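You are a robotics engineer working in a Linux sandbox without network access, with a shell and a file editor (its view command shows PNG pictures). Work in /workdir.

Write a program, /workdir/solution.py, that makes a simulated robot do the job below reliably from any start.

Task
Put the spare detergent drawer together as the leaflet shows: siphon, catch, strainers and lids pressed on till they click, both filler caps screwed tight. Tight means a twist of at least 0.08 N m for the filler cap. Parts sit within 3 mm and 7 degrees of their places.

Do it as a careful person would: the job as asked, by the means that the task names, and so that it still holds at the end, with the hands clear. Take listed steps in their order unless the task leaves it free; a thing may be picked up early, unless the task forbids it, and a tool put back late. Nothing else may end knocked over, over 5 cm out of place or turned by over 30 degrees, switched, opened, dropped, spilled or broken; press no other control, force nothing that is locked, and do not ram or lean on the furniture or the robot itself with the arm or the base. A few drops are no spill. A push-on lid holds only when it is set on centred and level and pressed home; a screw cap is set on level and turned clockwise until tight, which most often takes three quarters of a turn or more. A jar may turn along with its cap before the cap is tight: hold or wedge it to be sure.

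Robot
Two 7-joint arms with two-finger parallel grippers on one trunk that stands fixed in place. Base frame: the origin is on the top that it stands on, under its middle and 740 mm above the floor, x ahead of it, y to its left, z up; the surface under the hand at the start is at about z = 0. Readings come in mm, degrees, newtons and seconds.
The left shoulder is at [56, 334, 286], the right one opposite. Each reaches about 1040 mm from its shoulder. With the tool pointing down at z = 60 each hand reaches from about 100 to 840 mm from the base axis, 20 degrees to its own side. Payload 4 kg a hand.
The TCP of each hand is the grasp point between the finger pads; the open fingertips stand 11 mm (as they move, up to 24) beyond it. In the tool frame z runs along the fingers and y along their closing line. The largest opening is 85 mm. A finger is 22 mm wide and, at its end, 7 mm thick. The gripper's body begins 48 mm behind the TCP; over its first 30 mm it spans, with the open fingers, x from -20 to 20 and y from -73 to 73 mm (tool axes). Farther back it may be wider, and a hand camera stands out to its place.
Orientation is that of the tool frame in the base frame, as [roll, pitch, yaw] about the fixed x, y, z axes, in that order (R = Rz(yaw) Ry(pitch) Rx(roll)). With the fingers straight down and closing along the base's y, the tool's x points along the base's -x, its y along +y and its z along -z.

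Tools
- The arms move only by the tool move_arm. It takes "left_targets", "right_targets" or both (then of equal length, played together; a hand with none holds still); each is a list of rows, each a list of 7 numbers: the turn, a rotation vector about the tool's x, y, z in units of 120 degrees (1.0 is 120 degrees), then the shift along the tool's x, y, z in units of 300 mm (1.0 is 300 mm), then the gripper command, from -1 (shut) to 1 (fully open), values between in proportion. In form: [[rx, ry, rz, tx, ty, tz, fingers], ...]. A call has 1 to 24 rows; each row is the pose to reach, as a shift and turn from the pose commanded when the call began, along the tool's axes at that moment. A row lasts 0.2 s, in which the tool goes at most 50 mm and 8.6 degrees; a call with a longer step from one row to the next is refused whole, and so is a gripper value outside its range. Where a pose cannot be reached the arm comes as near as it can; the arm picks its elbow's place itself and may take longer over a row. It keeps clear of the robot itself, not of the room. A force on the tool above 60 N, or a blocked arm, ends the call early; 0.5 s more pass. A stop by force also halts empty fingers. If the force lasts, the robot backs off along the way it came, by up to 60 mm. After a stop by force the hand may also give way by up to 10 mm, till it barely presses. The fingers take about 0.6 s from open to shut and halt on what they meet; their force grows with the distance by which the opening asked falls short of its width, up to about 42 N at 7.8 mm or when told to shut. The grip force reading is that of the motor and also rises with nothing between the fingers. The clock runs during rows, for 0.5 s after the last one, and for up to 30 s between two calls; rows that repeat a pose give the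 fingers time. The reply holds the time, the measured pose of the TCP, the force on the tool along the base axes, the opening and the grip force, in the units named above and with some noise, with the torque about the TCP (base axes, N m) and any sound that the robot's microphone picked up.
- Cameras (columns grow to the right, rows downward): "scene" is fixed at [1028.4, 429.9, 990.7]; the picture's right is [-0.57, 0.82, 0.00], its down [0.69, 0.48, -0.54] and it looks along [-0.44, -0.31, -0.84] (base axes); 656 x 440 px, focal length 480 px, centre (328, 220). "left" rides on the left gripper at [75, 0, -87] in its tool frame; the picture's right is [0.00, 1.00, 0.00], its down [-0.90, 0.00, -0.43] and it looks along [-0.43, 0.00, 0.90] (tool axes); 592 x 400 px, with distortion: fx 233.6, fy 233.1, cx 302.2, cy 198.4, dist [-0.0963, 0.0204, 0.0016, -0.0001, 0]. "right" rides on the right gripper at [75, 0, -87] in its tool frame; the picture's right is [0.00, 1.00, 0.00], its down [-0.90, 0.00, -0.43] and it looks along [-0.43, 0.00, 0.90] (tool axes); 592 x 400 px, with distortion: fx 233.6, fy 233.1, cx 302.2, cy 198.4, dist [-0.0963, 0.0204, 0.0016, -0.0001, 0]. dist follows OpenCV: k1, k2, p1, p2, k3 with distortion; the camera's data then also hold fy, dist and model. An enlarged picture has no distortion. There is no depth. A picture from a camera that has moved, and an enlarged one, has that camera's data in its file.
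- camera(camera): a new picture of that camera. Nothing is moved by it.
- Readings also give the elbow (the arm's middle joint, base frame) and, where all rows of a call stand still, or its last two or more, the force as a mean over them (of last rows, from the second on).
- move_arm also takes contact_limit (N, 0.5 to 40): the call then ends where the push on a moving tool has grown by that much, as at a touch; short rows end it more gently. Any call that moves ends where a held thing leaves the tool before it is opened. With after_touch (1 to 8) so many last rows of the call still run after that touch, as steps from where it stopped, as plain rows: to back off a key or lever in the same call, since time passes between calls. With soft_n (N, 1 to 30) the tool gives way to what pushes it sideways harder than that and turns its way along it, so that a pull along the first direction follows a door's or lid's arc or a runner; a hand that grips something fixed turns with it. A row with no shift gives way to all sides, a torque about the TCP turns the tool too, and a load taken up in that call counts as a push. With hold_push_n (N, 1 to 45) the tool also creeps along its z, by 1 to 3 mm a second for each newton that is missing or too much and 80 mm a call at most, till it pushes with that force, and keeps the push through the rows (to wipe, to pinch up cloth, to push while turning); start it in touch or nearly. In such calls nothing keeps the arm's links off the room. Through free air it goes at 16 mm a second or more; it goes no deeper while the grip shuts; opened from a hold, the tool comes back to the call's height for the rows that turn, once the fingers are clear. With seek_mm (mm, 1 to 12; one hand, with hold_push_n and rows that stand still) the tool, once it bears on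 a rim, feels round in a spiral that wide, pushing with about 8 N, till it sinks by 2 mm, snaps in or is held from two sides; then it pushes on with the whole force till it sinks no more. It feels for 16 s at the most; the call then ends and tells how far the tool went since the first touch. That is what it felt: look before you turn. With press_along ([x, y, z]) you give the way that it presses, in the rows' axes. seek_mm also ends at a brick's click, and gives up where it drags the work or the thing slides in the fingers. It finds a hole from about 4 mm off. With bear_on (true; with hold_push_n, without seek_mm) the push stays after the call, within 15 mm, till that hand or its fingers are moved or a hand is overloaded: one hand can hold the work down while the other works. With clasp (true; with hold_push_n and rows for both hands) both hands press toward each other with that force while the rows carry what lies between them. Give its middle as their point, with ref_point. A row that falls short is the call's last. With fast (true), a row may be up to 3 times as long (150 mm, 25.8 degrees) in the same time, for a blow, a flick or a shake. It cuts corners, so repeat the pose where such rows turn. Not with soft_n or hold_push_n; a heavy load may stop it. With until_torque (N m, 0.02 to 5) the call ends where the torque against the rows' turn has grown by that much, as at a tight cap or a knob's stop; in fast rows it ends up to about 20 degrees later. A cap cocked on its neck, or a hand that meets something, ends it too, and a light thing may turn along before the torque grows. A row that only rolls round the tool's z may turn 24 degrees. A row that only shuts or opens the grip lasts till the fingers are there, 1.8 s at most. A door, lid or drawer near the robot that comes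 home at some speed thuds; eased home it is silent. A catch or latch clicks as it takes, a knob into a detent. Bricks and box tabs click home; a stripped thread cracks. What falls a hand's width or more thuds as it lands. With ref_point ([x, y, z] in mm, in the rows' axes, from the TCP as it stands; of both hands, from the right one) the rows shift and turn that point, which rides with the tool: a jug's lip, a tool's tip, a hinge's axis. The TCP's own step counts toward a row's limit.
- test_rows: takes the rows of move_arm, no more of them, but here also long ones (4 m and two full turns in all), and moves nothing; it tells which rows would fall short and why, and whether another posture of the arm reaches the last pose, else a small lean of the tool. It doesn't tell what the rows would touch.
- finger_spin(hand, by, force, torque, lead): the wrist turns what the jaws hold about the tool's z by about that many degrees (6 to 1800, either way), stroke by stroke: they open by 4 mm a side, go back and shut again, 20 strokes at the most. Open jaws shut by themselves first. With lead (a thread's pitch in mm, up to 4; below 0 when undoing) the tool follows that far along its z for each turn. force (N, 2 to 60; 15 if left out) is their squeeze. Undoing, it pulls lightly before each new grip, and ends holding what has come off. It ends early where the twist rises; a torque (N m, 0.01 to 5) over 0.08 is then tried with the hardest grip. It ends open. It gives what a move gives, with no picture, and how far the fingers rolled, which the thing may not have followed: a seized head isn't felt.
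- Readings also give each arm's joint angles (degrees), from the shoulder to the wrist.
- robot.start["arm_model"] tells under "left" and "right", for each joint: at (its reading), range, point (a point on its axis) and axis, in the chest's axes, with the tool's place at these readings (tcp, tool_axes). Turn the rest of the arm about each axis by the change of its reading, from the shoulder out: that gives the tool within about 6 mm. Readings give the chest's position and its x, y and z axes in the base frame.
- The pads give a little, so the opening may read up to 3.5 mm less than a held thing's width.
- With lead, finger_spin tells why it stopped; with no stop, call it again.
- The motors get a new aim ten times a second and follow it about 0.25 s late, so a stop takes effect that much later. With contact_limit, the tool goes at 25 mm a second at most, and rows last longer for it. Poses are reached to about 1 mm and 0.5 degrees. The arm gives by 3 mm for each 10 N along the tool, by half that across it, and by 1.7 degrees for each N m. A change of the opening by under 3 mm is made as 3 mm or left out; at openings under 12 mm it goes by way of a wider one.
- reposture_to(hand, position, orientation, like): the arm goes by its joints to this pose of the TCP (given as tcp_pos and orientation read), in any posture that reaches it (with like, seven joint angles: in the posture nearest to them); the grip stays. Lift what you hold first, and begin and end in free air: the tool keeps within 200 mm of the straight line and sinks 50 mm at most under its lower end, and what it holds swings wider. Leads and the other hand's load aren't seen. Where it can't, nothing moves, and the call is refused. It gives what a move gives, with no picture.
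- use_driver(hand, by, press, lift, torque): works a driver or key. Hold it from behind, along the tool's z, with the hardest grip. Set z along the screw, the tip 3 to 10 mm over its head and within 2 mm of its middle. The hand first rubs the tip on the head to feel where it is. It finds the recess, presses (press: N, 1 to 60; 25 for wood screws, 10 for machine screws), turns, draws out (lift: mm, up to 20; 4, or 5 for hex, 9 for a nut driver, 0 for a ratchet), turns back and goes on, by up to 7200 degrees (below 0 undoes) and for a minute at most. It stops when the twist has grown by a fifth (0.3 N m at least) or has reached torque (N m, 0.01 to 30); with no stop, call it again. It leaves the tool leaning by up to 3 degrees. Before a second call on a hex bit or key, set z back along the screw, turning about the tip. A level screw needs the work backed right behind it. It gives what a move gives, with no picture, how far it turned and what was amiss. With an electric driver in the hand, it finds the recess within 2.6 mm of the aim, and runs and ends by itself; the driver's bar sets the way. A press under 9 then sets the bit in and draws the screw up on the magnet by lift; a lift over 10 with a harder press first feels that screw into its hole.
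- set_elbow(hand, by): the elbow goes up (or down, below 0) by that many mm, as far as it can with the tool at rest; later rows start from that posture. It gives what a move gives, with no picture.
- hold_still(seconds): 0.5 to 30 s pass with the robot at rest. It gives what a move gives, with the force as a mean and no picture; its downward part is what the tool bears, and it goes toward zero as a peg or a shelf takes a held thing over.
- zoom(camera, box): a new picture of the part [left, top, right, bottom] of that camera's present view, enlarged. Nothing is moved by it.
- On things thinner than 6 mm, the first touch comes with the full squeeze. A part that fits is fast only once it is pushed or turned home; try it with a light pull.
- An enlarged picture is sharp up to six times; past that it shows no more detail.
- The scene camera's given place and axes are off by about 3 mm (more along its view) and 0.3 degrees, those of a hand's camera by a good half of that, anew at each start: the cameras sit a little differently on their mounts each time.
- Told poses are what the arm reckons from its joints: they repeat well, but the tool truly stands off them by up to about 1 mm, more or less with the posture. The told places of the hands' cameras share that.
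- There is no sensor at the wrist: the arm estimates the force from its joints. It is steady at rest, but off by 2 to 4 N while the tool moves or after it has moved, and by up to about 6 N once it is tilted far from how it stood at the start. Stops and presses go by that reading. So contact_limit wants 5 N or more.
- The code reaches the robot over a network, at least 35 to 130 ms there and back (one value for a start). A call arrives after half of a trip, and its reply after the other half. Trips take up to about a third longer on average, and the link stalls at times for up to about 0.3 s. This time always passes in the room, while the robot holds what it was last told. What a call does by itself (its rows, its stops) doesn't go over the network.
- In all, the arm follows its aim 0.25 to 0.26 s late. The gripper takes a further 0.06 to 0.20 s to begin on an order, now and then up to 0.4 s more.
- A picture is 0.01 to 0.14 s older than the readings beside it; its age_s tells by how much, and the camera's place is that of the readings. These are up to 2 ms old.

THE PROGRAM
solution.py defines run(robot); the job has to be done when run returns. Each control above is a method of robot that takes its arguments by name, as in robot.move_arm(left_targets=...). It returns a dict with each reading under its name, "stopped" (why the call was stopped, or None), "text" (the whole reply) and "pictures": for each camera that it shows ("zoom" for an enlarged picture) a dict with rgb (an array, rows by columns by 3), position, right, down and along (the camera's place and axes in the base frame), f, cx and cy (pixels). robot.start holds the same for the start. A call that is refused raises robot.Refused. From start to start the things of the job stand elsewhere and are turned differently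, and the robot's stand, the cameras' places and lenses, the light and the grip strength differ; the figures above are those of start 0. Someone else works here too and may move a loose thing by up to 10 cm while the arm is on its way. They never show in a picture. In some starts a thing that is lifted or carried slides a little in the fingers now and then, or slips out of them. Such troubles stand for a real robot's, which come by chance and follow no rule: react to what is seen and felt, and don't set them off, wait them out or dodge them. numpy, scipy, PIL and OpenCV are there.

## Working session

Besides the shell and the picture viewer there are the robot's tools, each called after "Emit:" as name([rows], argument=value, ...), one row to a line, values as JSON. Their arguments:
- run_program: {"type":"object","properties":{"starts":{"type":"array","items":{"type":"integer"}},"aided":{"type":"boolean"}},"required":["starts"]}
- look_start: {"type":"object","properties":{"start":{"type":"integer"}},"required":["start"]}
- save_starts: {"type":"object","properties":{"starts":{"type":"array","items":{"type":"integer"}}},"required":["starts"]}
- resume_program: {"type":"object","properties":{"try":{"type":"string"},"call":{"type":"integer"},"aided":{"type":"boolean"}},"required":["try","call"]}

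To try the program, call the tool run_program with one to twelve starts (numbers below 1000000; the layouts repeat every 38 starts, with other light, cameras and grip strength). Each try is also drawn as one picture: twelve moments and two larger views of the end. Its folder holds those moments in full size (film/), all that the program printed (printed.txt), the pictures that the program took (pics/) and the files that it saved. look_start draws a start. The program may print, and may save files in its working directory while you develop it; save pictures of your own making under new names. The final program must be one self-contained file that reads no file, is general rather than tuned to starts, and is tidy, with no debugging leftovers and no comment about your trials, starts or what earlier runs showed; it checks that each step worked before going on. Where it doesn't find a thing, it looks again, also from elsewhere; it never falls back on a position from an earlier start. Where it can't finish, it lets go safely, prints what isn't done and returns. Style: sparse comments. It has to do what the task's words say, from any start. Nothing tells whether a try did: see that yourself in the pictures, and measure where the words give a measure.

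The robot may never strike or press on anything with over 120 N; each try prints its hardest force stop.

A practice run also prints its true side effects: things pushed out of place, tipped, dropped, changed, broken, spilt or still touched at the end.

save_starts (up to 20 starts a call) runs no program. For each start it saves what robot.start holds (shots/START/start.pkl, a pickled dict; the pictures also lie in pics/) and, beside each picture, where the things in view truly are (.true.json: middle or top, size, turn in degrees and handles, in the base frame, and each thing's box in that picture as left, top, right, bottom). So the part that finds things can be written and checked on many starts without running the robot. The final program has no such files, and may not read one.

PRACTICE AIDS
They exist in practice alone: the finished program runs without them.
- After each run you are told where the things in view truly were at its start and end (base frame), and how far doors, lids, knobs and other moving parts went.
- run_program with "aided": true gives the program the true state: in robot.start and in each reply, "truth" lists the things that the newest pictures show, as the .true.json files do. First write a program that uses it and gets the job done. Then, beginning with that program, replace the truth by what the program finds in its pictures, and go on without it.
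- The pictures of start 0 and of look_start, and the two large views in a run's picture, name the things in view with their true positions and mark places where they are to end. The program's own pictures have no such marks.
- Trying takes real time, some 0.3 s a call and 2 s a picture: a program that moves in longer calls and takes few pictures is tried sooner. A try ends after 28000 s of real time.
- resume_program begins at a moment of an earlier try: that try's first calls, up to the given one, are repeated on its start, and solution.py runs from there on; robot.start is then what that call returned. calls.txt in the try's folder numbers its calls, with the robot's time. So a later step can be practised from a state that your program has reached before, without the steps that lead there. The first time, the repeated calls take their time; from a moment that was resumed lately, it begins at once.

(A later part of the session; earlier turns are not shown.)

```bash
cd /workdir && sed -n 76,241p runs/069_start581/calls.txt | awk '{printf "%s:%s:%s ", $1,$2,$4; for(i=5;i<=NF;i++) printf "%s ", $i} END{print ""}'; cat dev/replay.py; cat rs; ls runs | tail -15
```

```text
76:46.1:reposture_to 77:46.2:zoom 78:46.8:zoom 79:47.2:zoom 80:47.4:zoom 81:47.8:zoom 82:47.9:zoom 83:48.1:zoom 84:51.4:reposture_to 85:53.8:reposture_to 86:55.0:move_arm 87:55.1:zoom 88:55.4:zoom 89:56.4:move_arm 90:59.8:move_arm 91:60.0:zoom 92:60.8:move_arm 93:62.5:move_arm 94:63.8:move_arm 95:65.1:move_arm 96:65.3:zoom 97:68.3:reposture_to 98:70.7:reposture_to 99:74.2:reposture_to 100:74.4:zoom 101:75.0:zoom 102:75.4:zoom 103:76.0:zoom 104:76.6:zoom 105:76.9:zoom 106:77.5:zoom 107:78.1:zoom 108:78.5:zoom 109:87.2:reposture_to 110:88.6:move_arm 111:88.7:zoom 112:89.3:zoom 113:89.7:zoom 114:90.2:zoom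 115:90.6:zoom 116:91.1:zoom 117:91.5:zoom 118:92.2:zoom 119:92.7:zoom 120:93.1:zoom 121:93.6:zoom 122:99.0:reposture_to 123:99.8:move_arm 124:99.9:zoom 125:100.5:zoom 126:101.1:zoom 127:101.4:zoom 128:102.1:zoom 129:102.6:zoom 130:103.0:zoom 131:103.3:zoom 132:103.7:zoom 133:104.2:zoom 134:104.6:zoom 135:109.8:move_arm 136:113.5:move_arm 137:113.6:zoom 138:114.7:move_arm 139:116.0:move_arm 140:117.7:move_arm 141:118.9:move_arm 142:119.0:zoom 143:123.0:reposture_to 144:128.7:reposture_to 145:132.0:move_arm 146:133.4:move_arm 147:134.4:move_arm 148:137.8:reposture_to 149:141.1:move_arm 150:142.6:move_arm 151:143.6:move_arm 152:147.5:reposture_to 153:150.7:move_arm 154:152.1:move_arm 155:153.1:move_arm 156:156.3:reposture_to 157:159.6:move_arm 158:161.0:move_arm 159:162.0:move_arm 160:165.5:reposture_to 161:168.9:move_arm 162:170.3:move_arm 163:171.3:move_arm 164:175.8:reposture_to 165:179.4:move_arm 166:182.2:move_arm 167:183.3:move_arm 168:184.5:move_arm 169:192.1:reposture_to 170:194.3:reposture_to 171:199.8:reposture_to 172:205.3:reposture_to 173:206.3:move_arm 174:206.4:zoom 175:208.9:zoom 176:209.9:zoom 177:210.4:zoom 178:210.9:zoom 179:212.7:zoom 180:213.1:zoom 181:213.6:zoom 182:214.1:zoom 183:214.5:zoom 184:215.1:zoom 185:215.6:zoom 186:219.3:move_arm 187:223.2:move_arm 188:223.3:zoom 189:224.4:move_arm 190:225.7:move_arm 191:227.2:move_arm 192:228.5:move_arm 193:228.6:zoom 194:236.1:reposture_to 195:236.2:zoom 196:242.0:reposture_to 197:243.0:move_arm 198:243.1:zoom 199:245.5:move_arm 200:245.6:zoom 201:247.4:move_arm 202:248.4:move_arm 203:249.6:move_arm 204:251.0:move_arm 205:251.2:zoom 206:254.0:reposture_to 207:258.6:reposture_to 208:258.7:zoom 209:258.9:zoom 210:259.1:zoom 211:259.6:zoom 212:259.8:zoom 213:259.9:zoom 214:270.5:move_arm 215:271.3:move_arm 216:274.4:reposture_to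 217:276.7:reposture_to 218:280.8:reposture_to 219:283.3:reposture_to 220:285.7:reposture_to 221:285.8:zoom 222:286.1:zoom 223:286.2:zoom 224:286.8:zoom 225:286.9:zoom 226:287.1:zoom 227:297.5:move_arm 228:298.3:move_arm 229:303.9:reposture_to 230:307.5:move_arm 231:310.4:move_arm 232:311.4:move_arm 233:312.4:move_arm 234:318.0:reposture_to 235:318.1:zoom 236:322.7:zoom 237:323.1:zoom 238:323.6:zoom 239:324.0:zoom 240:325.8:zoom 241:333.2:move_arm 
# offline scans on the pictures of a try
exec(open('/workdir/dev/off.py').read())
fit=_fit; Sight.scan=_scan; Sight.identify=_ident
def groups(R,a,b):
    L=[l.split() for l in open(R+'/calls.txt')]; G=[]
    for i,l in enumerate(L):
        if l[3]=='zoom' and a<=int(l[0])<=b:
            if L[i-1][3]!='zoom' or not G: G.append([])
            G[-1].append(int(l[0]))
    return G
def rig(job,R,zs,hand,op=58):
    views=[View(pic(R,n),hand.mount,balance=hand.balance) for n in zs]
    hand.T=views[0].told@inverse(CAMERA)
    for v in views: v.blockers=[(finger_shape(int(op)),hand.T)]
    def look(points=None):
        if points is None: return views[0]
        ok=[v for v in views if v.inside(v.project(points.mean(0)[None]),40).all()] or views[:1]
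        return max(ok,key=lambda v:(v.inside(v.project(points),-15).sum(),-np.linalg.norm(v.project(points.mean(0))-v.size/2)/50+v.f/100))
    hand.look=look
    return views
def which(job,R,n):
    p=pic(R,n); f=p['f']
    return min(job.hands,key=lambda h:abs(f/h.lens['f']-round(f/h.lens['f'],1))+abs(p['cx']-h.lens['cx'])/100)
def tilt_of(T): return np.degrees(np.arccos(np.clip(T[2,2],-1,1)))
def sheet(ims,cols=4,sc=.6):
    ims=[cv2.resize(i,None,fx=sc,fy=sc,interpolation=cv2.INTER_AREA) for i in ims]
    while len(ims)%cols: ims.append(np.zeros_like(ims[0]))
    cv2.imwrite('/tmp/m.png',np.vstack([np.hstack(ims[i:i+cols]) for i in range(0,len(ims),cols)]))
#!/bin/bash
# rs RUN_startN CALL MAXT : build for resuming
printf "_MAXT=$3\n" > /tmp/x.py; python3 dev/build.py dev/spy.py dev/e20.py dev/e16.py /tmp/x.py runs/$1/state$(printf %04d $2).pkl
068_start567
068_start568
068_start569
069_start570
069_start571
069_start572
069_start573
069_start574
069_start575
069_start576
069_start577
069_start578
069_start579
069_start580
069_start581
```

```bash
cd /workdir && cat src/h_sight.py
```

```text
# ---------------------------------------------------------------- getting about

class Motion:
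    def __init__(self, robot):
        self.robot = robot
        self.hands = left, right = Hand(robot, 'left'), Hand(robot, 'right')
        left.other, right.other = right, left
        self.leaflet, self.tray, self.block, self.parts = the_things()
        self.things = [self.tray, self.block] + self.parts
        self.room = Room(self.hands, self.leaflet, self.things)

    def rise(self, hand, height=TRAVEL):
        lift = height - lowest(hand.boxes().at(hand.T))[0]
        goal = shifted(hand.aim, lift * Z)
        if lift > 2 and (reply := hand.feel(goal))['stopped']:
            hand.expect(reply, goal)

    def travel(self, hand, T, q, then=None):
        """Go through free air to a tool pose; the other arm makes way for it and for the pose that follows."""
        room, q = self.room, hand.arm.follow(q, T, 6)[0]
        if np.abs(q - hand.q).max() < 6 and hand.is_at(T, 25):
            return hand.move(T)
        ends = q if then is None else np.r_[q, hand.arm.follow(q, then, 6)[0]]
        meeting = hand.other.load is not None
        free = meeting or hand.body(ends).gap(room.other_arm(hand, 25)).min() > 15
        way = room.route(hand, q[0]) if free else None
        for entangled in (False, True):
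            if way is None and entangled:
                self.make_way(hand, room.other_arm(hand, 0))
            if way is None and not meeting:
                self.make_way(hand.other, hand.body(np.r_[np.linspace(hand.q, q[0], 4)[1:3], ends]).flat())
            if way is None and (entangled or not meeting):
                way = room.route(hand, q[0])
        if way is None:
            hand.missed.append(T)
            raise Trouble(f'the {hand.name} hand has no free way')
        try:
            for posture in way:
                hand.swing(posture)
        except Trouble:
            hand.missed.append(T)
            raise

    def make_way(self, hand, avoid):
        for refuge in self.room.refuges(hand, avoid)[:5]:
            way = self.room.route(hand, refuge)
            if way is not None:
                for posture in way:
                    hand.swing(posture)
                return


# ---------------------------------------------------------------- finding and measuring

def levelled(T):
    return pose(turn(Z, np.degrees(np.arctan2(T[1, 0], T[0, 0]))), np.r_[T[:2, 3], 0])


def around(shape, T, margin):
    return apply(T, shape.middle + CORNERS * ((shape.high - shape.low) / 2 + margin))


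class Sight(Motion):
    SHARP = 0.48  # the score of edges that show a known thing even in a shadow

    def measure(self, thing, views, prior, start=None, **options):
        """Fit a thing's shape to some views, the other known things being in the way."""
        start = thing.T if start is None else start
        found = fit(thing.shape, start, views, prior, thing.kind.tint, self.room.screens([thing]), **options)
        if thing.kind.turns > 4:
            middle = apply(found.T, thing.shape.middle)
            R = aligned(start[:3, 2], found.T[:3, 2]) @ start[:3, :3]
            found.T = pose(R, middle - R @ thing.shape.middle)
        return found

    def is_reversed(self, thing, found, views):
        """Whether a thing's mouth is not at the end where a fit has it."""
        if thing.kind.mouth is None or found.score < 0.3:
            return False
        own, other = (hollowness(thing.kind, T, views[0], self.room.screens([thing]), facing)
                      for T, facing in ((found.T, 0.45), (found.T @ thing.kind.flip, 0.3)))
        return own < 0.1 or other > (0.25 if thing.tumbled else 0.35)

    def settled(self, thing, T, eye):
        """The nearest way to lie on the table, or on what is underneath, in the same line of sight."""
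        middle, turns = apply(T, thing.shape.middle), (T @ thing.kind.symmetries)[:, :3, :3]
        rest, R = max(itertools.product(thing.kind.rests, turns), key=lambda pair: pair[0][2, :3] @ pair[1][2])
        R = aligned(R @ rest[2, :3], Z) @ R
        levels = np.arange(0, max(lowest(thing.shape.boxes.at(T))[0], 0) + 6, 0.25)
        column = balls(middle * (1, 1, 0) + levels[:, None, None] * Z, 0)
        inside = column.gap(self.room.obstacles(thing, clutter=False)) < 0
        height = levels[inside].max(initial=0) + apply(rest, thing.shape.middle)[2]
        return pose(R, middle + (height - middle[2]) * (eye - middle) / (eye - middle)[2] - R @ thing.shape.middle)

    def locate(self, thing, views, start, doubt, **options):
        """Fit a thing that lies near a pose; one that has tumbled may also lean on other things."""
        shift, measure = doubt * probe_depth(thing.kind), functools.partial(self.measure, thing, views, **options)
        flat = spread((shift, shift, 0.2), (0.2, 0.2, 50 * shift / thing.shape.reach))
        fits = [measure(flat, start)]
        if not thing.tumbled:
            return fits[0]
        fits += [measure(spread((shift, shift, lean), 1.5 * lean), start) for lean in (2, 9)]
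        fits.sort(key=lambda found: -found.score)
        lying = measure(flat, self.settled(thing, fits[0].T, views[0].eye))
        for found in fits:
            boxes = thing.shape.boxes.at(found.T)
            leans = -8 < boxes.gap(self.room.obstacles(thing))[0] < 3
            alike = (np.abs(found.T - lying.T)[2] < (0.15, 0.15, 0.15, 5)).all()
            if lowest(boxes)[0] > -5 and found.score > lying.score + 0.08 + 0.1 * alike + 0.15 * (not leans):
                return found
        return lying

    def identify(self, thing, views, start, doubt=1.3, **options):
        """Measure a thing that lies near a pose, and rate the result by edges and colour."""
        found = self.locate(thing, views, start, doubt, **options)
        if self.is_reversed(thing, found, views):
            if thing.tumbled or found.T[2, 2] < 0.7:
                found = self.locate(thing, views, found.T @ thing.kind.flip, 0.6, **options)
            found.score *= 0.5 if self.is_reversed(thing, found, views) else 1
        return self.rated(thing, found, views)

    def vessel_round(self, thing, T):
        """The tank or the tray in which a small thing at a pose lies, if any."""
        vessels = (t for t in self.things[::-1] if t.kind.is_vessel and t.known and thing.kind.is_small)
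        return next((t for t in vessels if t.encloses(apply(T, thing.shape.middle))), None)

    def rated(self, thing, found, views):
        vessel = self.vessel_round(thing, found.T) if thing.tumbled else None
        found.worth = found.score * stands_out(thing.kind, found.T, views, self.room.screens([thing]), vessel)
        return found

    def reconsider(self, thing, found, view):
        """Try a tumbled thing rolled about its long axis, in all the views that have shown it there."""
        middle, axis = apply(found.T, thing.shape.middle), (thing.shape.high - thing.shape.low).argmax()
        earlier = [(seen, T) for seen, T in thing.glimpses
                   if np.linalg.norm(apply(T, thing.shape.middle) - middle) < thing.shape.reach][-2:]
        views, options = [view] + [seen for seen, _ in earlier], {'wobble': 0.7 * bool(earlier)}
        rolls = range(0, 360, 360 if axis == 2 and thing.kind.turns > 4 else 30)
        starts = [twisted(found.T, np.r_[0, 0, 0, np.radians(roll) * found.T[:3, axis]], middle) for roll in rolls]
        shift = probe_depth(thing.kind)
        fits = [self.rated(thing, self.measure(thing, views, spread((shift, shift, 9), 10), T, **options), views)
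                for T in starts + [T for _, T in earlier]]
        fits.sort(key=lambda other: -other.worth)
        best = max((self.identify(thing, views, T, 0.6, **options) for T in (found.T, fits[0].T, fits[:2][-1].T)),
                   key=lambda other: other.worth)
        return best if best.worth > 0.6 * found.worth else found

    def remeasure(self, thing, view):
        """Measure the things next to a tumbled one, which it may have knocked aside."""
        for other in self.things:
            if other.known and other.base is None and not other.tumbled:
                group, shape = self.built() if other is self.tray else ([other], other.shape)
                if thing.shape.boxes.at(thing.T).gap(shape.boxes.at(other.T), 30.0)[0] < 30:
                    stayed, *moved = (fit(shape, other.T, [view], spread((by, by, 0), (0, 0, 40 * by / shape.reach)),
                                          None, self.room.screens(group)) for by in (0.7, 4, 12))
                    best = max(moved, key=lambda found: found.score)
                    if best.seen > 0.3 and best.score > max(stayed.score + 0.12, 0.45):
                        other.put(best.T)

    def calibrate(self, hand):
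        """Find how the camera sits on its mount from where it sees the open finger pads."""
        pads = pad_shape(85)
        views = [hand.look(apply(hand.T, solid.points * (1.3, 1, 1) + 3 * s * Y))
                 for solid, s in zip(pads.solids, (1, -1))]
        links = Shape([block(30, (44 * s, 63 * s), (-50, -28)) for s in (1, -1)], step=20)
        for view in views:
            view.blockers = [(links, hand.T)]
        found = max((fit(pads, hand.T @ pose(p=(x, 0, z)), views, spread(1.5, 0.1))
                     for x in (-2, 2) for z in (-5, -2.5, 0, 2.5, 5)), key=lambda found: found.score)
        hand.calibrated = found.score > 0.7
        if hand.calibrated:
            hand.mount = inverse(views[0].told) @ hand.T @ inverse(found.T) @ views[0].T

    def overview(self):
        """Whole pictures from all three cameras."""
        height, width = self.robot.start['pictures']['scene']['rgb'].shape[:2]
        picture = self.robot.zoom(camera='scene', box=[0, 0, width, height])['pictures']['zoom']
        arms = [piece for hand in self.hands for piece in hand.blockers()]
        scene = View(picture, blockers=arms, balance=table_balance(View(picture, blockers=arms)))
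        return [hand.look() for hand in self.hands] + [scene]

    def find_large(self):
        views = self.overview()
        for thing in (self.leaflet, self.tray):
            if not thing.known:
                masks = [uncovered(view, self.room.screens()) for view in views]
                guesses = sightings(thing.kind, views, masks, most=12)
                fits = [self.identify(thing, views, T, wobble=3.0) for T in guesses]
                best = max((found for found in fits if found.score > 0.43), key=lambda found: found.worth, default=None)
                if best is None or best.worth < LIKELY:
                    return
                thing.put(best.T)
                thing.trust = 1.0
                self.room.take_in(thing)

    def check_ends(self, views):
        """Settle which way round the tray stands by its fittings alone."""
        tray, prior = self.tray, spread((3, 3, 0), (0, 0, 1.5))
        ways = [self.measure(tray, views, prior, tray.T @ pose(turn(Z, angle)), wobble=1.0).T for angle in (0, 180)]
        screens = self.room.screens([tray])
        fits = [fit(tray_fittings(), T, views, spread(0.3), None, screens + [(tray.shape, T)], 1.0) for T in ways]
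        tray.put(ways[np.argmax([found.score for found in fits])])

    def guesses(self, thing, whole, mask):
        """Poses at which a view may show a thing; one that has tumbled may lie in any way, and on other things."""
        if not thing.tumbled:
            return sightings(thing.kind, [whole], [mask])
        unlike = [t for t in self.things if t.kind.tint is not thing.kind.tint and t is not self.block]
        wider, others = uncovered(whole, self.room.screens(unlike)), self.room.obstacles(clutter=False)
        spot = functools.partial(sightings, thing.kind, [whole], ways=len(thing.kind.rests))
        raised = [T for level in (25, 45, 66) for T in spot([wider], most=4, level=level)]
        raised = [T for T in raised if thing.shape.boxes.at(T).gap(others)[0] < 12]
        return spot([mask], most=4, shaded=True) + spot([wider], most=8) + raised

    def scan(self, hand, whole, things):
        """Find things in a hand's view, the large ones first; those that were known are found anew or lost."""
        close_up = functools.cache(lambda x, y, z, size: hand.look(np.array([x, y, z]) + CORNERS * (size, size, 20)))
        for group in ([t for t in things if t.kind.is_small == small] for small in (False, True)):
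            former = [(thing, thing.T, thing.trust) for thing in group if thing.known]
            guesses = [(thing, twisted(T, np.r_[0, 0, 0, 0, 0, angle], thing.middle))
                       for thing, T, _ in former for angle in (0, np.pi)]
            for thing in group:
                thing.forget()
                thing.looks += 1
            mask = uncovered(whole, self.room.screens()) if group else None
            for thing in {thing.kind: thing for thing in group}.values():
                guesses += [(thing, T) for T in self.guesses(thing, whole, mask)]
            fits = []
            for thing, T in guesses:
                centre = np.round(apply(T, thing.shape.middle) / 20) * 20
                view = close_up(*centre, 50 if thing.kind.is_small else 110)
                fits.append((self.identify(thing, [view], T), thing.kind, view))
            for found, kind, view in sorted(fits, key=lambda entry: -entry[0].worth * entry[0].seen ** 0.5):
                thing = next((t for t in group if t.kind is kind and not t.known), None)
                if thing and thing.tumbled and found.worth > LIKELY:
                    found = self.reconsider(thing, found, view)
                knocked = thing and thing.tumbled and found.worth > SURE
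                shoved = [t for t in self.things if knocked and t.kind.tint is not kind.tint]
                overlap = -kind.shape.boxes.at(found.T).gap(self.room.obstacles(*shoved, clutter=False))[0]
                before = sum(trust for old, T, trust in former if old.kind is kind
                             and np.linalg.norm(apply(T, kind.shape.middle) - apply(found.T, kind.shape.middle)) < 8)
                if thing and overlap < 8 and (found.worth > LIKELY or before > SURE and found.score > self.SHARP):
                    thing.put(found.T)
                    thing.worth, thing.trust = found.worth, before + found.worth
                    self.room.take_in(thing)
                    if thing.tumbled:
                        thing.glimpses.append((view, found.T))
                        self.remeasure(thing, whole)

    def lookout(self, spots, weights, heights):
        """The free hand, tool pose and posture that bring most of some weighted spots into view."""
        room, random, choices = self.room, np.random.default_rng(int(weights.sum() * 1e3)), []
        for hand in (hand for hand in self.hands if hand.load is None):
            count = 400
            tools = np.tile(np.eye(4), (count, 1, 1))
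            tools[:, :3, :3] = Rotation.from_euler('xyz', random.uniform((160, -20, 0), (200, 20, 360), (count, 3)),
                                                   degrees=True).as_matrix()
            tools[:, :2, 3] = spots[random.choice(len(spots), count, p=weights / weights.sum()), :2]
            tools[:, :3, 3] += np.c_[random.normal(0, 150, (count, 2)), random.uniform(*heights, count)]
            gripper = hand.boxes().at(tools)
            cost, q = room.postures(hand, tools)
            cost[np.minimum(gripper.gap(room.tall()), room.wall_gap(gripper, False)) < 18] = np.inf
            view, screens = View(hand.lens), room.screens()
            for k in np.flatnonzero(cost < 4)[:25]:
                view.T, view.blockers = tools[k] @ CAMERA, hand.blockers(q[k]) + hand.other.blockers()
                gain = weights @ self.in_sight(view, spots, screens)
                choices.append((gain / (8 + cost[k] + np.abs(q[k] - hand.q).max() / 25), hand, tools[k], q[k]))
        if not choices:
            raise Trouble('there is no place to look from')
        return max(choices, key=lambda choice: choice[0])[1:]

    def in_sight(self, view, spots, screens):
        """How well a view shows each spot, from 0 to 1."""
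        seen = view.sees(spots, screens) & view.inside(view.project(spots), 25)
        return seen * np.clip((SIGHT - np.linalg.norm(spots - view.eye, axis=1)) / 250, 0, 1)

    def search(self, wanted, centre, radius, heights, views):
        """Look from one new place after another, adding to the views so far, until the wanted things are found."""
        spots = table_grid(40) + 10 * Z
        weights = 1 / (1 + (np.linalg.norm(spots - centre, axis=1) / radius) ** 4)
        weights *= np.min([np.linalg.norm(spots - hand.arm.shoulder, axis=1) for hand in self.hands], 0) < 1050
        for attempt in range(16):
            if all(thing.trust > SURE for thing in wanted):
                break
            screens = self.room.screens()
            unseen = weights * np.prod([1 - 0.8 * self.in_sight(view, spots, screens) for view in views], 0)
            unseen *= 1 if any(not thing.known for thing in wanted) else 0.01
            for thing in (t for t in wanted if t.known and t.trust <= SURE):
                unseen += 2 * (np.linalg.norm((spots - thing.middle)[:, :2], axis=1) < thing.shape.reach + 40)
            hand, T, q = self.lookout(spots, unseen * (1 + 1e-3 * attempt), heights)
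            try:
                self.travel(hand, T, q)
            except Trouble:
                continue
            views.append(self.look_round(hand))
            for thing in wanted:
                if thing.tumbled and thing.trust < SURE - 0.025 * attempt:
                    thing.forget()
                thing.tumbled |= attempt > 6 and not thing.known
        if not all(thing.known for thing in wanted):
            raise Trouble('not found: ' + ', '.join(thing.name for thing in wanted if not thing.known))

    def look_round(self, hand):
        if not hand.calibrated and hand.opening > 84:
            self.calibrate(hand)
        view = hand.look()
        if not self.tray.known:
            self.find_large()
        else:
            doubtful = [t for t in self.things if t.known and t.trust <= SURE and t.base is None
                        and self.in_sight(view, around(t.shape, t.T, 0), self.room.screens([t])).mean() > 0.3]
            self.scan(hand, view, [t for t in self.things if t.local is None] + doubtful)
        return view

    def survey(self):
        """Find everything on the table."""
        for hand in self.hands:
            hand.set_fingers(85)
            hand.feel(shifted(hand.T, max(420 - hand.T[2, 3], 0) * Z))
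            hand.balance = table_balance(hand.look())
            self.calibrate(hand)
        self.find_large()
        self.search([self.tray], np.mean([hand.T[:3, 3] for hand in self.hands], 0) * (1, 1, 0), 450, (330, 440), [])
        views = [self.look_round(hand) for hand in self.hands]
        with contextlib.suppress(Trouble):  # what is missing is looked for again when it is needed
            self.search(self.parts, self.tray.middle, 450, (330, 440), views)
        self.check_ends(views)
        for view in views:
            self.note_clutter(view)
        for a, b in itertools.combinations(self.parts, 2):
            if a.kind is b.kind and a.known and b.known and (a.middle - b.middle) @ (a.home - b.home)[:3, 3] < 0:
                a.local, b.local = b.local, a.local

    def note_clutter(self, view):
        """Keep clear of whatever else is brightly coloured; wood and floor tiles are not."""
        spots = table_grid(25) + 20 * Z
        pixels = view.project(spots)
        mask = cv2.erode(uncovered(view, self.room.screens()).astype(np.float32), np.ones((13, 13)))
        gaudy = (chroma(view.colours(pixels, 2.5))[1] > 0.25) & (sample(mask, pixels) > 0.5)
        gaudy &= (self.in_sight(view, spots, ()) > 0) & (balls(spots[:, None], 0).gap(self.room.obstacles(), 40.0) > 25)
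        if gaudy.any():
            self.room.clutter.append(balls(spots[gaudy], 24))

    def check_load(self, hand):
        """See how the held part sits in the fingers: as it was taken, unless it has clearly slid."""
        part, axes = hand.load, hand.T[:3, :3]
        views, start = [hand.look(around(part.shape, part.T, 10))], hand.T @ part.gripped
        firm = spread((1.2, 0.3, 0.15), (0.5, 1.2, 0.5), axes @ np.c_[np.cross(Y, part.sure), Y, part.sure])
        found = self.measure(part, views, firm, start)
        fall = unit(-Z + axes[:, 1] * axes[2, 1])
        for doubt, good in ((1, 0.85), (3, 0.5)):
            if found.score < good:
                prior = np.c_[spread((doubt, 0.3, doubt), (1, 8 * doubt, 1), axes), np.r_[4 * fall, 0, 0, 0]]
                slid = self.measure(part, views, prior, start)
                if slid.score > found.score + (0.03 if part.mishaps else 0.12):
                    found, part.gripped = slid, inverse(hand.T) @ slid.T
        if found.score < 0.3:
            raise Trouble(f'the {part.name} does not sit in the fingers as it should')
        self.note_hold(part, found, views)

    def note_hold(self, part, found, views):
        part.put(found.T, part.base)
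        if self.is_reversed(part, found, views):
            part.put(self.measure(part, views, spread(0.5, 0.3), found.T @ part.kind.flip).T, part.base)
            part.gripped = part.local
            raise Trouble(f'the {part.name} is the other way round')

    def built(self):
        """The things that make up the drawer so far, and their shape in the tray's frame."""
        built = [t for t in self.things if t is self.tray or t.fast and (t.parent.fast or t.parent is self.tray)]
        return built, Shape.joined([(t.shape, (inverse(self.tray.T) @ t.T)[:3, 3]) for t in built])

    def check_drawer(self, hand, part):
        """Measure the drawer as far as it is built, and then what the part goes on."""
        tray, parent, mouth = self.tray, part.parent, part.home[:3, 3] + part.entry * Z
        views = [hand.look(mouth + CORNERS * (size, size, 10)) for size in (110, 45)]
        built, drawer = self.built()
        screens, best = self.room.screens(built), Fit(tray.T)
        for shift, swing in ((1.5, 0.7), (8, 5)):
            prior = spread((shift, shift, 0.5), (0.15, 0.15, swing))
            found = fit(drawer, levelled(tray.T), views, prior, white if len(built) < 4 else None, screens)
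            best = found if found.score > best.score + 0.05 else best
            if best.score > 0.55:
                break
        if best.score < 0.35:
            views, prior = self.overview(), spread((12, 12, 0), (0, 0, 8))
            starts = [shifted(tray.T, step) for step in table_grid(35, (-105, 106), (-105, 106))]
            fits = [fit(drawer, levelled(T), views, prior, None, screens, wobble=3.0) for T in starts]
            tray.put(max(fits, key=lambda found: found.score).T)
            raise Trouble('the drawer is not where it was')
        tray.put(best.T)
        if parent is not tray:
            found = self.measure(parent, views, spread((0.5, 0.5, 0.1), (0, 0, 0.2)))
            if found.score > 0.5:
                tray.put(found.T @ inverse(parent.T) @ tray.T)
```

```bash
cd /workdir && cat dev/off.py; cat dev/e21.py; echo ------; cat dev/e22.py; echo -----; cat dev/e20.py; echo ----; cat dev/e9.py; echo ----; cat dev/spy.py
```

```text
# offline restore of a saved state: job=state('runs/013_start22/state0070.pkl')
exec(open('/workdir/dev/lib.py').read())
import base64
os.makedirs('/tmp/w',exist_ok=True); os.chdir('/tmp/w'); exec(open('/workdir/dev/spy.py').read()); os.chdir('/workdir')
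def dump(job): pass
def log(*a): print(*a)
class FakeRobot:
    class Refused(Exception): pass
def state(path): return restore(FakeRobot(),base64.b64encode(open(path,'rb').read()))
import functools
@functools.cache
def picmap(r):
    calls=[int(l.split()[0]) for l in open(r+'/calls.txt') if 'zoom' in l]
    fs=sorted(glob.glob(r+'/pics/*_zoom.json'),key=lambda f:int(f.split('/')[-1].split('_')[0]))
    return dict(zip(calls[::-1],fs[::-1]))
def pic(r,n):
    f=picmap(r)[n]; d=json.load(open(f)); d['rgb']=cv2.imread(f[:-4]+'png')[:,:,::-1]; return d
# stress: every part is let fall once, near its seat or over a tank or another thing
_rng=np.random.default_rng(); _DROPPED=set(); _P=1.0
_ins=Job.insert
def insert(self,p,give):
    hand=p.base
    if p not in _DROPPED and _rng.uniform()<_P:
        _DROPPED.add(p); _T0[0]=_T[0]
        def tool(h=0.): return shifted(p.home@give.turn[0],h*Z)@inverse(p.local)
        self.travel(hand,tool(give.rise[0]),give.q[0],tool())
        to=(self.tray.middle-p.middle)*(1,1,0)*_rng.uniform(0,1.3)+np.r_[_rng.normal(0,35,2),_rng.uniform(0,40)]
        T=shifted(hand.aim@pose(turn(Z,_rng.normal(0,12))@turn(Y,_rng.normal(0,6))),to)
        q,ok=hand.arm.follow(hand.q,T[None],6)
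        if not ok[0] or self.room.gap(hand,q,self.room.tall()+self.room.other_arm(hand,10))[0]<5: T=hand.aim
        rows=self.hands[0].__class__.rows(hand,T,25,2); k=max(len(rows)-4,0)
        for r in rows[k:]: r[6]=min((hand.opening+8)/42.5-1,1)
        log('DROP',p.name,'from',p.middle,'by',to)
        hand.call('move_arm',**{hand.name+'_targets':rows}); hand.feel(hand.T)
        raise Trouble('still held')
    return _ins(self,p,give)
Job.insert=insert
_T0=[0]; _SKIP=[]; _LIM=1000
def _limit(f):
    def g(self,*a):
        if _T[0]-_T0[0]>_LIM: raise TimeoutError('time')
        return f(self,*a)
    return g
Job.take=_limit(Job.take); Job.search=_limit(Job.search); Job.drag=_limit(Job.drag)
def _next(self): return next((p for p in self.parts if not p.fast and p not in _SKIP and (p.parent is self.tray or p.parent.fast)),None)
Job.next_part=_next
def run(robot):
    job=Job(robot); res=''
    try:
        job.survey()
        while p:=job.next_part():
            if p not in _DROPPED: _T0[0]=_T[0]
            try: job.persist(p,job.toward_seat,lambda:job.next_part() is not p); res+='+' if p.fast else 'o'
            except (Trouble,TimeoutError) as e:
                t=truth_near(p,p.middle if p.known else p.last_seen); res+='F'; _SKIP.append(p); _T0[0]=_T[0]
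                log('FAIL',p.name,e,'TRUE',t and (t['centre'],t['tilt'],t['foot_top_z'])); job.withdraw()
                if 'tank' in p.name and ' of ' not in p.name or res.count('F')>1 or not job.tray.known: break
    except Exception: log(traceback.format_exc()[-900:]); print('CRASH')
    pickle.dump(_ALL,open('truth.pkl','wb')); log('cpu',time.process_time()); print(res)
------
# stress: every part is let fall once, near its seat or over a tank or another thing
_rng=np.random.default_rng(); _DROPPED=set(); _WHICH=[_rng.choice([0,0,1,2]),_rng.choice([5,6]),_rng.choice([9,10])]
_ins=Job.insert
def insert(self,p,give):
    hand=p.base
    if p not in _DROPPED and self.parts.index(p) in _WHICH:
        _DROPPED.add(p); _T0[0]=_T[0]
        def tool(h=0.): return shifted(p.home@give.turn[0],h*Z)@inverse(p.local)
        self.travel(hand,tool(give.rise[0]),give.q[0],tool())
        to=(self.tray.middle-p.middle)*(1,1,0)*_rng.uniform(0,1.3)+np.r_[_rng.normal(0,18,2),_rng.uniform(0,40)]
        T=shifted(hand.aim@pose(turn(Z,_rng.normal(0,12))@turn(Y,_rng.normal(0,6))),to)
        q,ok=hand.arm.follow(hand.q,T[None],6)
        if not ok[0] or self.room.gap(hand,q,self.room.tall()+self.room.other_arm(hand,10))[0]<5: T=hand.aim
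        rows=self.hands[0].__class__.rows(hand,T,25,2); k=max(len(rows)-4,0)
        for r in rows[k:]: r[6]=min((hand.opening+8)/42.5-1,1)
        log('DROP',p.name,'from',p.middle,'by',to)
        hand.call('move_arm',**{hand.name+'_targets':rows}); hand.feel(hand.T)
        raise Trouble('still held')
    return _ins(self,p,give)
Job.insert=insert
_T0=[0]; _SKIP=[]; _LIM=1900
def _limit(f):
    def g(self,*a):
        if _T[0]-_T0[0]>_LIM: raise TimeoutError('time')
        return f(self,*a)
    return g
Job.take=_limit(Job.take); Job.search=_limit(Job.search); Job.drag=_limit(Job.drag)
def _next(self): return next((p for p in self.parts if not p.fast and p not in _SKIP and (p.parent is self.tray or p.parent.fast)),None)
Job.next_part=_next
def run(robot):
    job=Job(robot); res=''
    try:
        job.survey()
        while p:=job.next_part():
            if p not in _DROPPED: _T0[0]=_T[0]
            try: job.persist(p,job.toward_seat,lambda:job.next_part() is not p); res+='+' if p.fast else 'o'
            except (Trouble,TimeoutError) as e:
                t=truth_near(p,p.middle if p.known else p.last_seen); res+='F'; _SKIP.append(p); _T0[0]=_T[0]
                log('FAIL',p.name,e,'TRUE',t and (t['centre'],t['tilt'],t['foot_top_z'])); job.withdraw()
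                if 'tank' in p.name and ' of ' not in p.name or res.count('F')>1 or not job.tray.known: break
    except Exception: log(traceback.format_exc()[-900:]); print('CRASH')
    pickle.dump(_ALL,open('truth.pkl','wb')); log('cpu',time.process_time()); print(res)
-----
# normal run with the truth logged (aided); ends after the part LAST
_sg=Spy.__getattr__; _ALL={}
def sg(self,name):
    f=_sg(self,name)
    def g(**k):
        r=f(**k)
        if r.get('truth') and name=='zoom': _ALL[_CALLS[0]]=r['truth']
        return r
    return g
Spy.__getattr__=sg
def truth_near(p,at):
    key=p.name.split(' of ')[0].replace(' lid',' tank lid')
    for n in sorted(_ALL)[::-1][:30]:
        c=[t for t in _ALL[n] if t['name']==key and np.linalg.norm(np.array(t['centre'])-at)<(400 if ' of ' not in p.name else 120)]
        if c: return min(c,key=lambda t:np.linalg.norm(np.array(t['centre'])-at))
_take=Job.take
def take(self,p,leg):
    if p.tumbled:
        t=truth_near(p,p.middle); log('  LIES',p.name[:12],p.middle,'tilt %.0f'%np.degrees(np.arccos(np.clip(p.T[2,2],-1,1))),'TRUE',t and (t['centre'],t['tilt'],t['foot_top_z']))
    return _take(self,p,leg)
Job.take=take

LAST=None; _MAXT=1e9
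_rec=Job.recover
def recover(self,p):
    if _T[0]>_MAXT: raise KeyError('time')
    return _rec(self,p)
Job.recover=recover
----
def _guard(name):
    f=getattr(Job,name)
    def g(self,*a):
        try: return f(self,*a)
        except Trouble: raise
        except Exception: log(traceback.format_exc()[-1200:]); print('CRASH'); raise
    setattr(Job,name,g)
for _n in('survey','assemble','withdraw'): _guard(_n)
_run=run
def run(robot):
    _run(robot); log('cpu',time.process_time())
def _timed(f):
    def g(self,*a,**k):
        if _T[0]>2600: print('ABORT'); raise SystemExit
        return f(self,*a,**k)
    return g
Job.search=_timed(Job.search); Job.take=_timed(Job.take)
_run2=run
def run(robot):
    try: _run2(robot)
    except SystemExit: pass
----
import time,pickle,os,traceback,sys,base64
np.set_printoptions(precision=1,suppress=True,linewidth=200)
_LOG=open('log.txt','w'); _N=[0]; _T=[0.]; _TRUTH={}; _CALLS=[0]; _VERB=[0]
def log(*a): print(f'{_T[0]:6.1f}',*a,file=_LOG,flush=True)
def _draw(view,items,others=()):
    im=(255*(np.clip(view.rgb,0,255)/255)**.7).astype(np.uint8)[:,:,::-1].copy()
    for shape,T in items:
        at,al,out,ln,rim=shape.edges_from(apply(inverse(T),view.eye)); at=apply(T,at)
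        if not len(at): continue
        s=view.sees(at,others); px=view.project(at[s])
        for (u,v),r in zip(px,rim[s]): cv2.circle(im,(int(u*16),int(v*16)),12,(0,0,255) if r else (0,255,255),-1,cv2.LINE_AA,4)
    return im
_fit=fit
def fit(shape,start,views,prior,tint=None,others=(),*a,**k):
    F=_fit(shape,start,views,prior,tint,others,*a,**k)
    fr=sys._getframe(1); th=fr.f_locals.get('thing'); up=fr.f_back if fr.f_code.co_name=='measure' else fr
    while up.f_code.co_name.startswith('<'): up=up.f_back
    who=up.f_code.co_name
    if who in _QUIET: return F
    _N[0]+=1; d=apply(F.T,shape.middle)-apply(start,shape.middle)
    log(f'   fit{_N[0]} {who} {th.name[:14] if th else ""} s={F.score:.2f} n={F.seen:.2f} d={d} r={Rotation.from_matrix(F.T[:3,:3]@start[:3,:3].T).as_rotvec(degrees=True)}'.replace('  ',' ').replace('[ ','['))
    cv2.imwrite(f'fit{_N[0]:03d}.jpg',np.hstack([_draw(v,[(shape,F.T)],others)[:399] for v in views[:2]]))
    return F
_QUIET=("identify","calibrate","locate","reconsider","remeasure")
_ident=Sight.identify
def identify(self,thing,views,start,*a,**k):
    F=_ident(self,thing,views,start,*a,**k)
    if sys._getframe(1).f_code.co_name=='take':
        _N[0]+=1; log(f'   fit{_N[0]} low s={F.score:.2f} w={F.worth:.2f} d={apply(F.T,thing.shape.middle)-thing.middle}'); cv2.imwrite(f'fit{_N[0]:03d}.jpg',_draw(views[0],[(thing.shape,F.T)]))
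    return F
Sight.identify=identify
_scan=Sight.scan
def scan(self,hand,whole,things,*a):
    old={t:(t.T,t.trust,t.middle) for t in things if t.known}; _scan(self,hand,whole,things,*a)
    log('   scan',hand.name,*[t.name[:11]+(':LOST' if not t.known else f':{t.trust:.2f}' if t not in old else f':{t.trust-old[t][1]:+.2f} d={t.middle-old[t][2]} a={angle_between(old[t][0]@t.kind.symmetries,t.T).min():.0f}') for t in things if t.known or t in old])
Sight.scan=scan
_KEYS={'stopped','text','time','chest position','chest axes','stops so far','pictures','truth'}
class Spy:
    def __init__(self,robot): self._r=robot; self.start=robot.start; self.Refused=robot.Refused
    def __getattr__(self,name):
        f=getattr(self._r,name)
        def g(**k):
            try: r=f(**k)
            except self.Refused as e: log('  REFUSED',name,str(e)[:200]); raise
            _CALLS[0]+=1; _T[0]=r.get('time',_T[0])
            extra={a:b for a,b in r.items() if a not in _KEYS and not a.startswith(('left','right','stopped'))}
            if name not in('zoom','camera') and (r['stopped'] and 'by as much as was asked' not in r['stopped'] or extra): log(f'  #{_CALLS[0]}',name,str(r['stopped'] or '')[:110].replace('the force on the tool changed by as much as was asked','TOUCH').split('; the comm')[0],extra or '')
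            for t in r.get('truth',[]): _TRUTH.setdefault(t['name'],{})[0]=t
            return r
        return g
_init=Job.__init__
def _ji(self,robot): _init(self,Spy(robot))
Job.__init__=_ji
_call=Hand.call
def call(self,tool,aim=None,**k):
    r=_call(self,tool,aim,**k)
    opt={a:b for a,b in k.items() if a in('contact_limit','hold_push_n','seek_mm','until_torque','by','torque','soft_n')}
    if opt and (self.load or 'hold_push_n' in opt):
        log(f'  #{_CALLS[0]}',*[f'{a[:4]}={b}' for a,b in opt.items()],'off',self.load.offset if self.load else self.T[:3,3],'F',self.force,'M',r[self.name+'_moment'],'o',self.opening)
    return r
Hand.call=call
def _all(job): return [job.leaflet]+job.things+list(job.hands)
def dump(job):
    A=_all(job)
    def enc(v):
        return ('@',A.index(v)) if isinstance(v,(Thing,Hand)) else ('B',v.poses,v.half,np.array(v.margin)) if isinstance(v,Boxes) else [enc(x) for x in v] if isinstance(v,list) else v
    skip=('glimpses','seat','entry','play','berth','kind','shape','robot','arm','lens','hands','things','parts','room','fixtures','mast')
    st=[{k:enc(v) for k,v in vars(o).items() if k not in skip} for o in A+[job.room,job]]
    s={k:v for k,v in job.robot.start.items() if k not in('pictures','truth')}
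    s['pictures']={c:{k:(v.shape if k=='rgb' else v) for k,v in p.items()} for c,p in job.robot.start['pictures'].items()}
    pickle.dump((st,s,_CALLS[0]),open(f'state{_CALLS[0]:04d}.pkl','wb'))
def restore(robot,blob):
    st,s,_CALLS[0]=pickle.loads(base64.b64decode(blob))
    for p in s['pictures'].values(): p['rgb']=np.zeros(p['rgb'],np.uint8)
    robot.start=s; job=Job(robot); A=_all(job)
    def dec(v):
        if isinstance(v,tuple) and len(v) and isinstance(v[0],str): return A[v[1]] if v[0]=='@' else Boxes(*v[1:]) if v[0]=='B' else v
        return [dec(x) for x in v] if isinstance(v,list) else v
    for o,d in zip(A+[job.room,job],st): vars(o).update({k:dec(v) for k,v in d.items() if k not in('seat','entry','play')})
    return job
def _wrap(name,save):
    f=getattr(Job,name)
    def g(self,*a,**k):
        if save: dump(self)
        log(f'#{_CALLS[0]}',name,*[x.name for x in a if hasattr(x,'name')],*[f'cost {x.cost:.0f} {x.take.hand.name}' for x in a if isinstance(x,Leg)]); return f(self,*a,**k)
    setattr(Job,name,g)
for _n in('is_tight','take','pour','get_out','put_aside','drag','hand_over','set_down','insert','make_way','slide_drawer','withdraw','press','press_on_top','screw','search','recover','survey','inspect'):
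    if hasattr(Job,_n): _wrap(_n,_n not in('make_way','is_tight','press','press_on_top','screw'))
_ti=Trouble.__init__
def _tr(self,*a): log('  TROUBLE',*a); Exception.__init__(self,*a)
Trouble.__init__=_tr
```

```bash
cd /workdir && export OPENBLAS_NUM_THREADS=1 && cat > /tmp/v.py <<'E'
exec(open('/workdir/dev/replay.py').read())
R='runs/069_start581'
ims=[]
for n in (96,100,111,124,137,142,174,188,193,195,198,200,205,208,221,235):
    im=pic(R,n)['rgb'][:,:,::-1].copy()
    im=cv2.resize(im,(592,400)); im=(255*(im/255)**.7).astype(np.uint8)
    cv2.putText(im,str(n),(10,30),0,1,(0,0,255),2); ims.append(im)
sheet(ims,4,.62)
E
python3 /tmp/v.py
```

```text
(no output)
```

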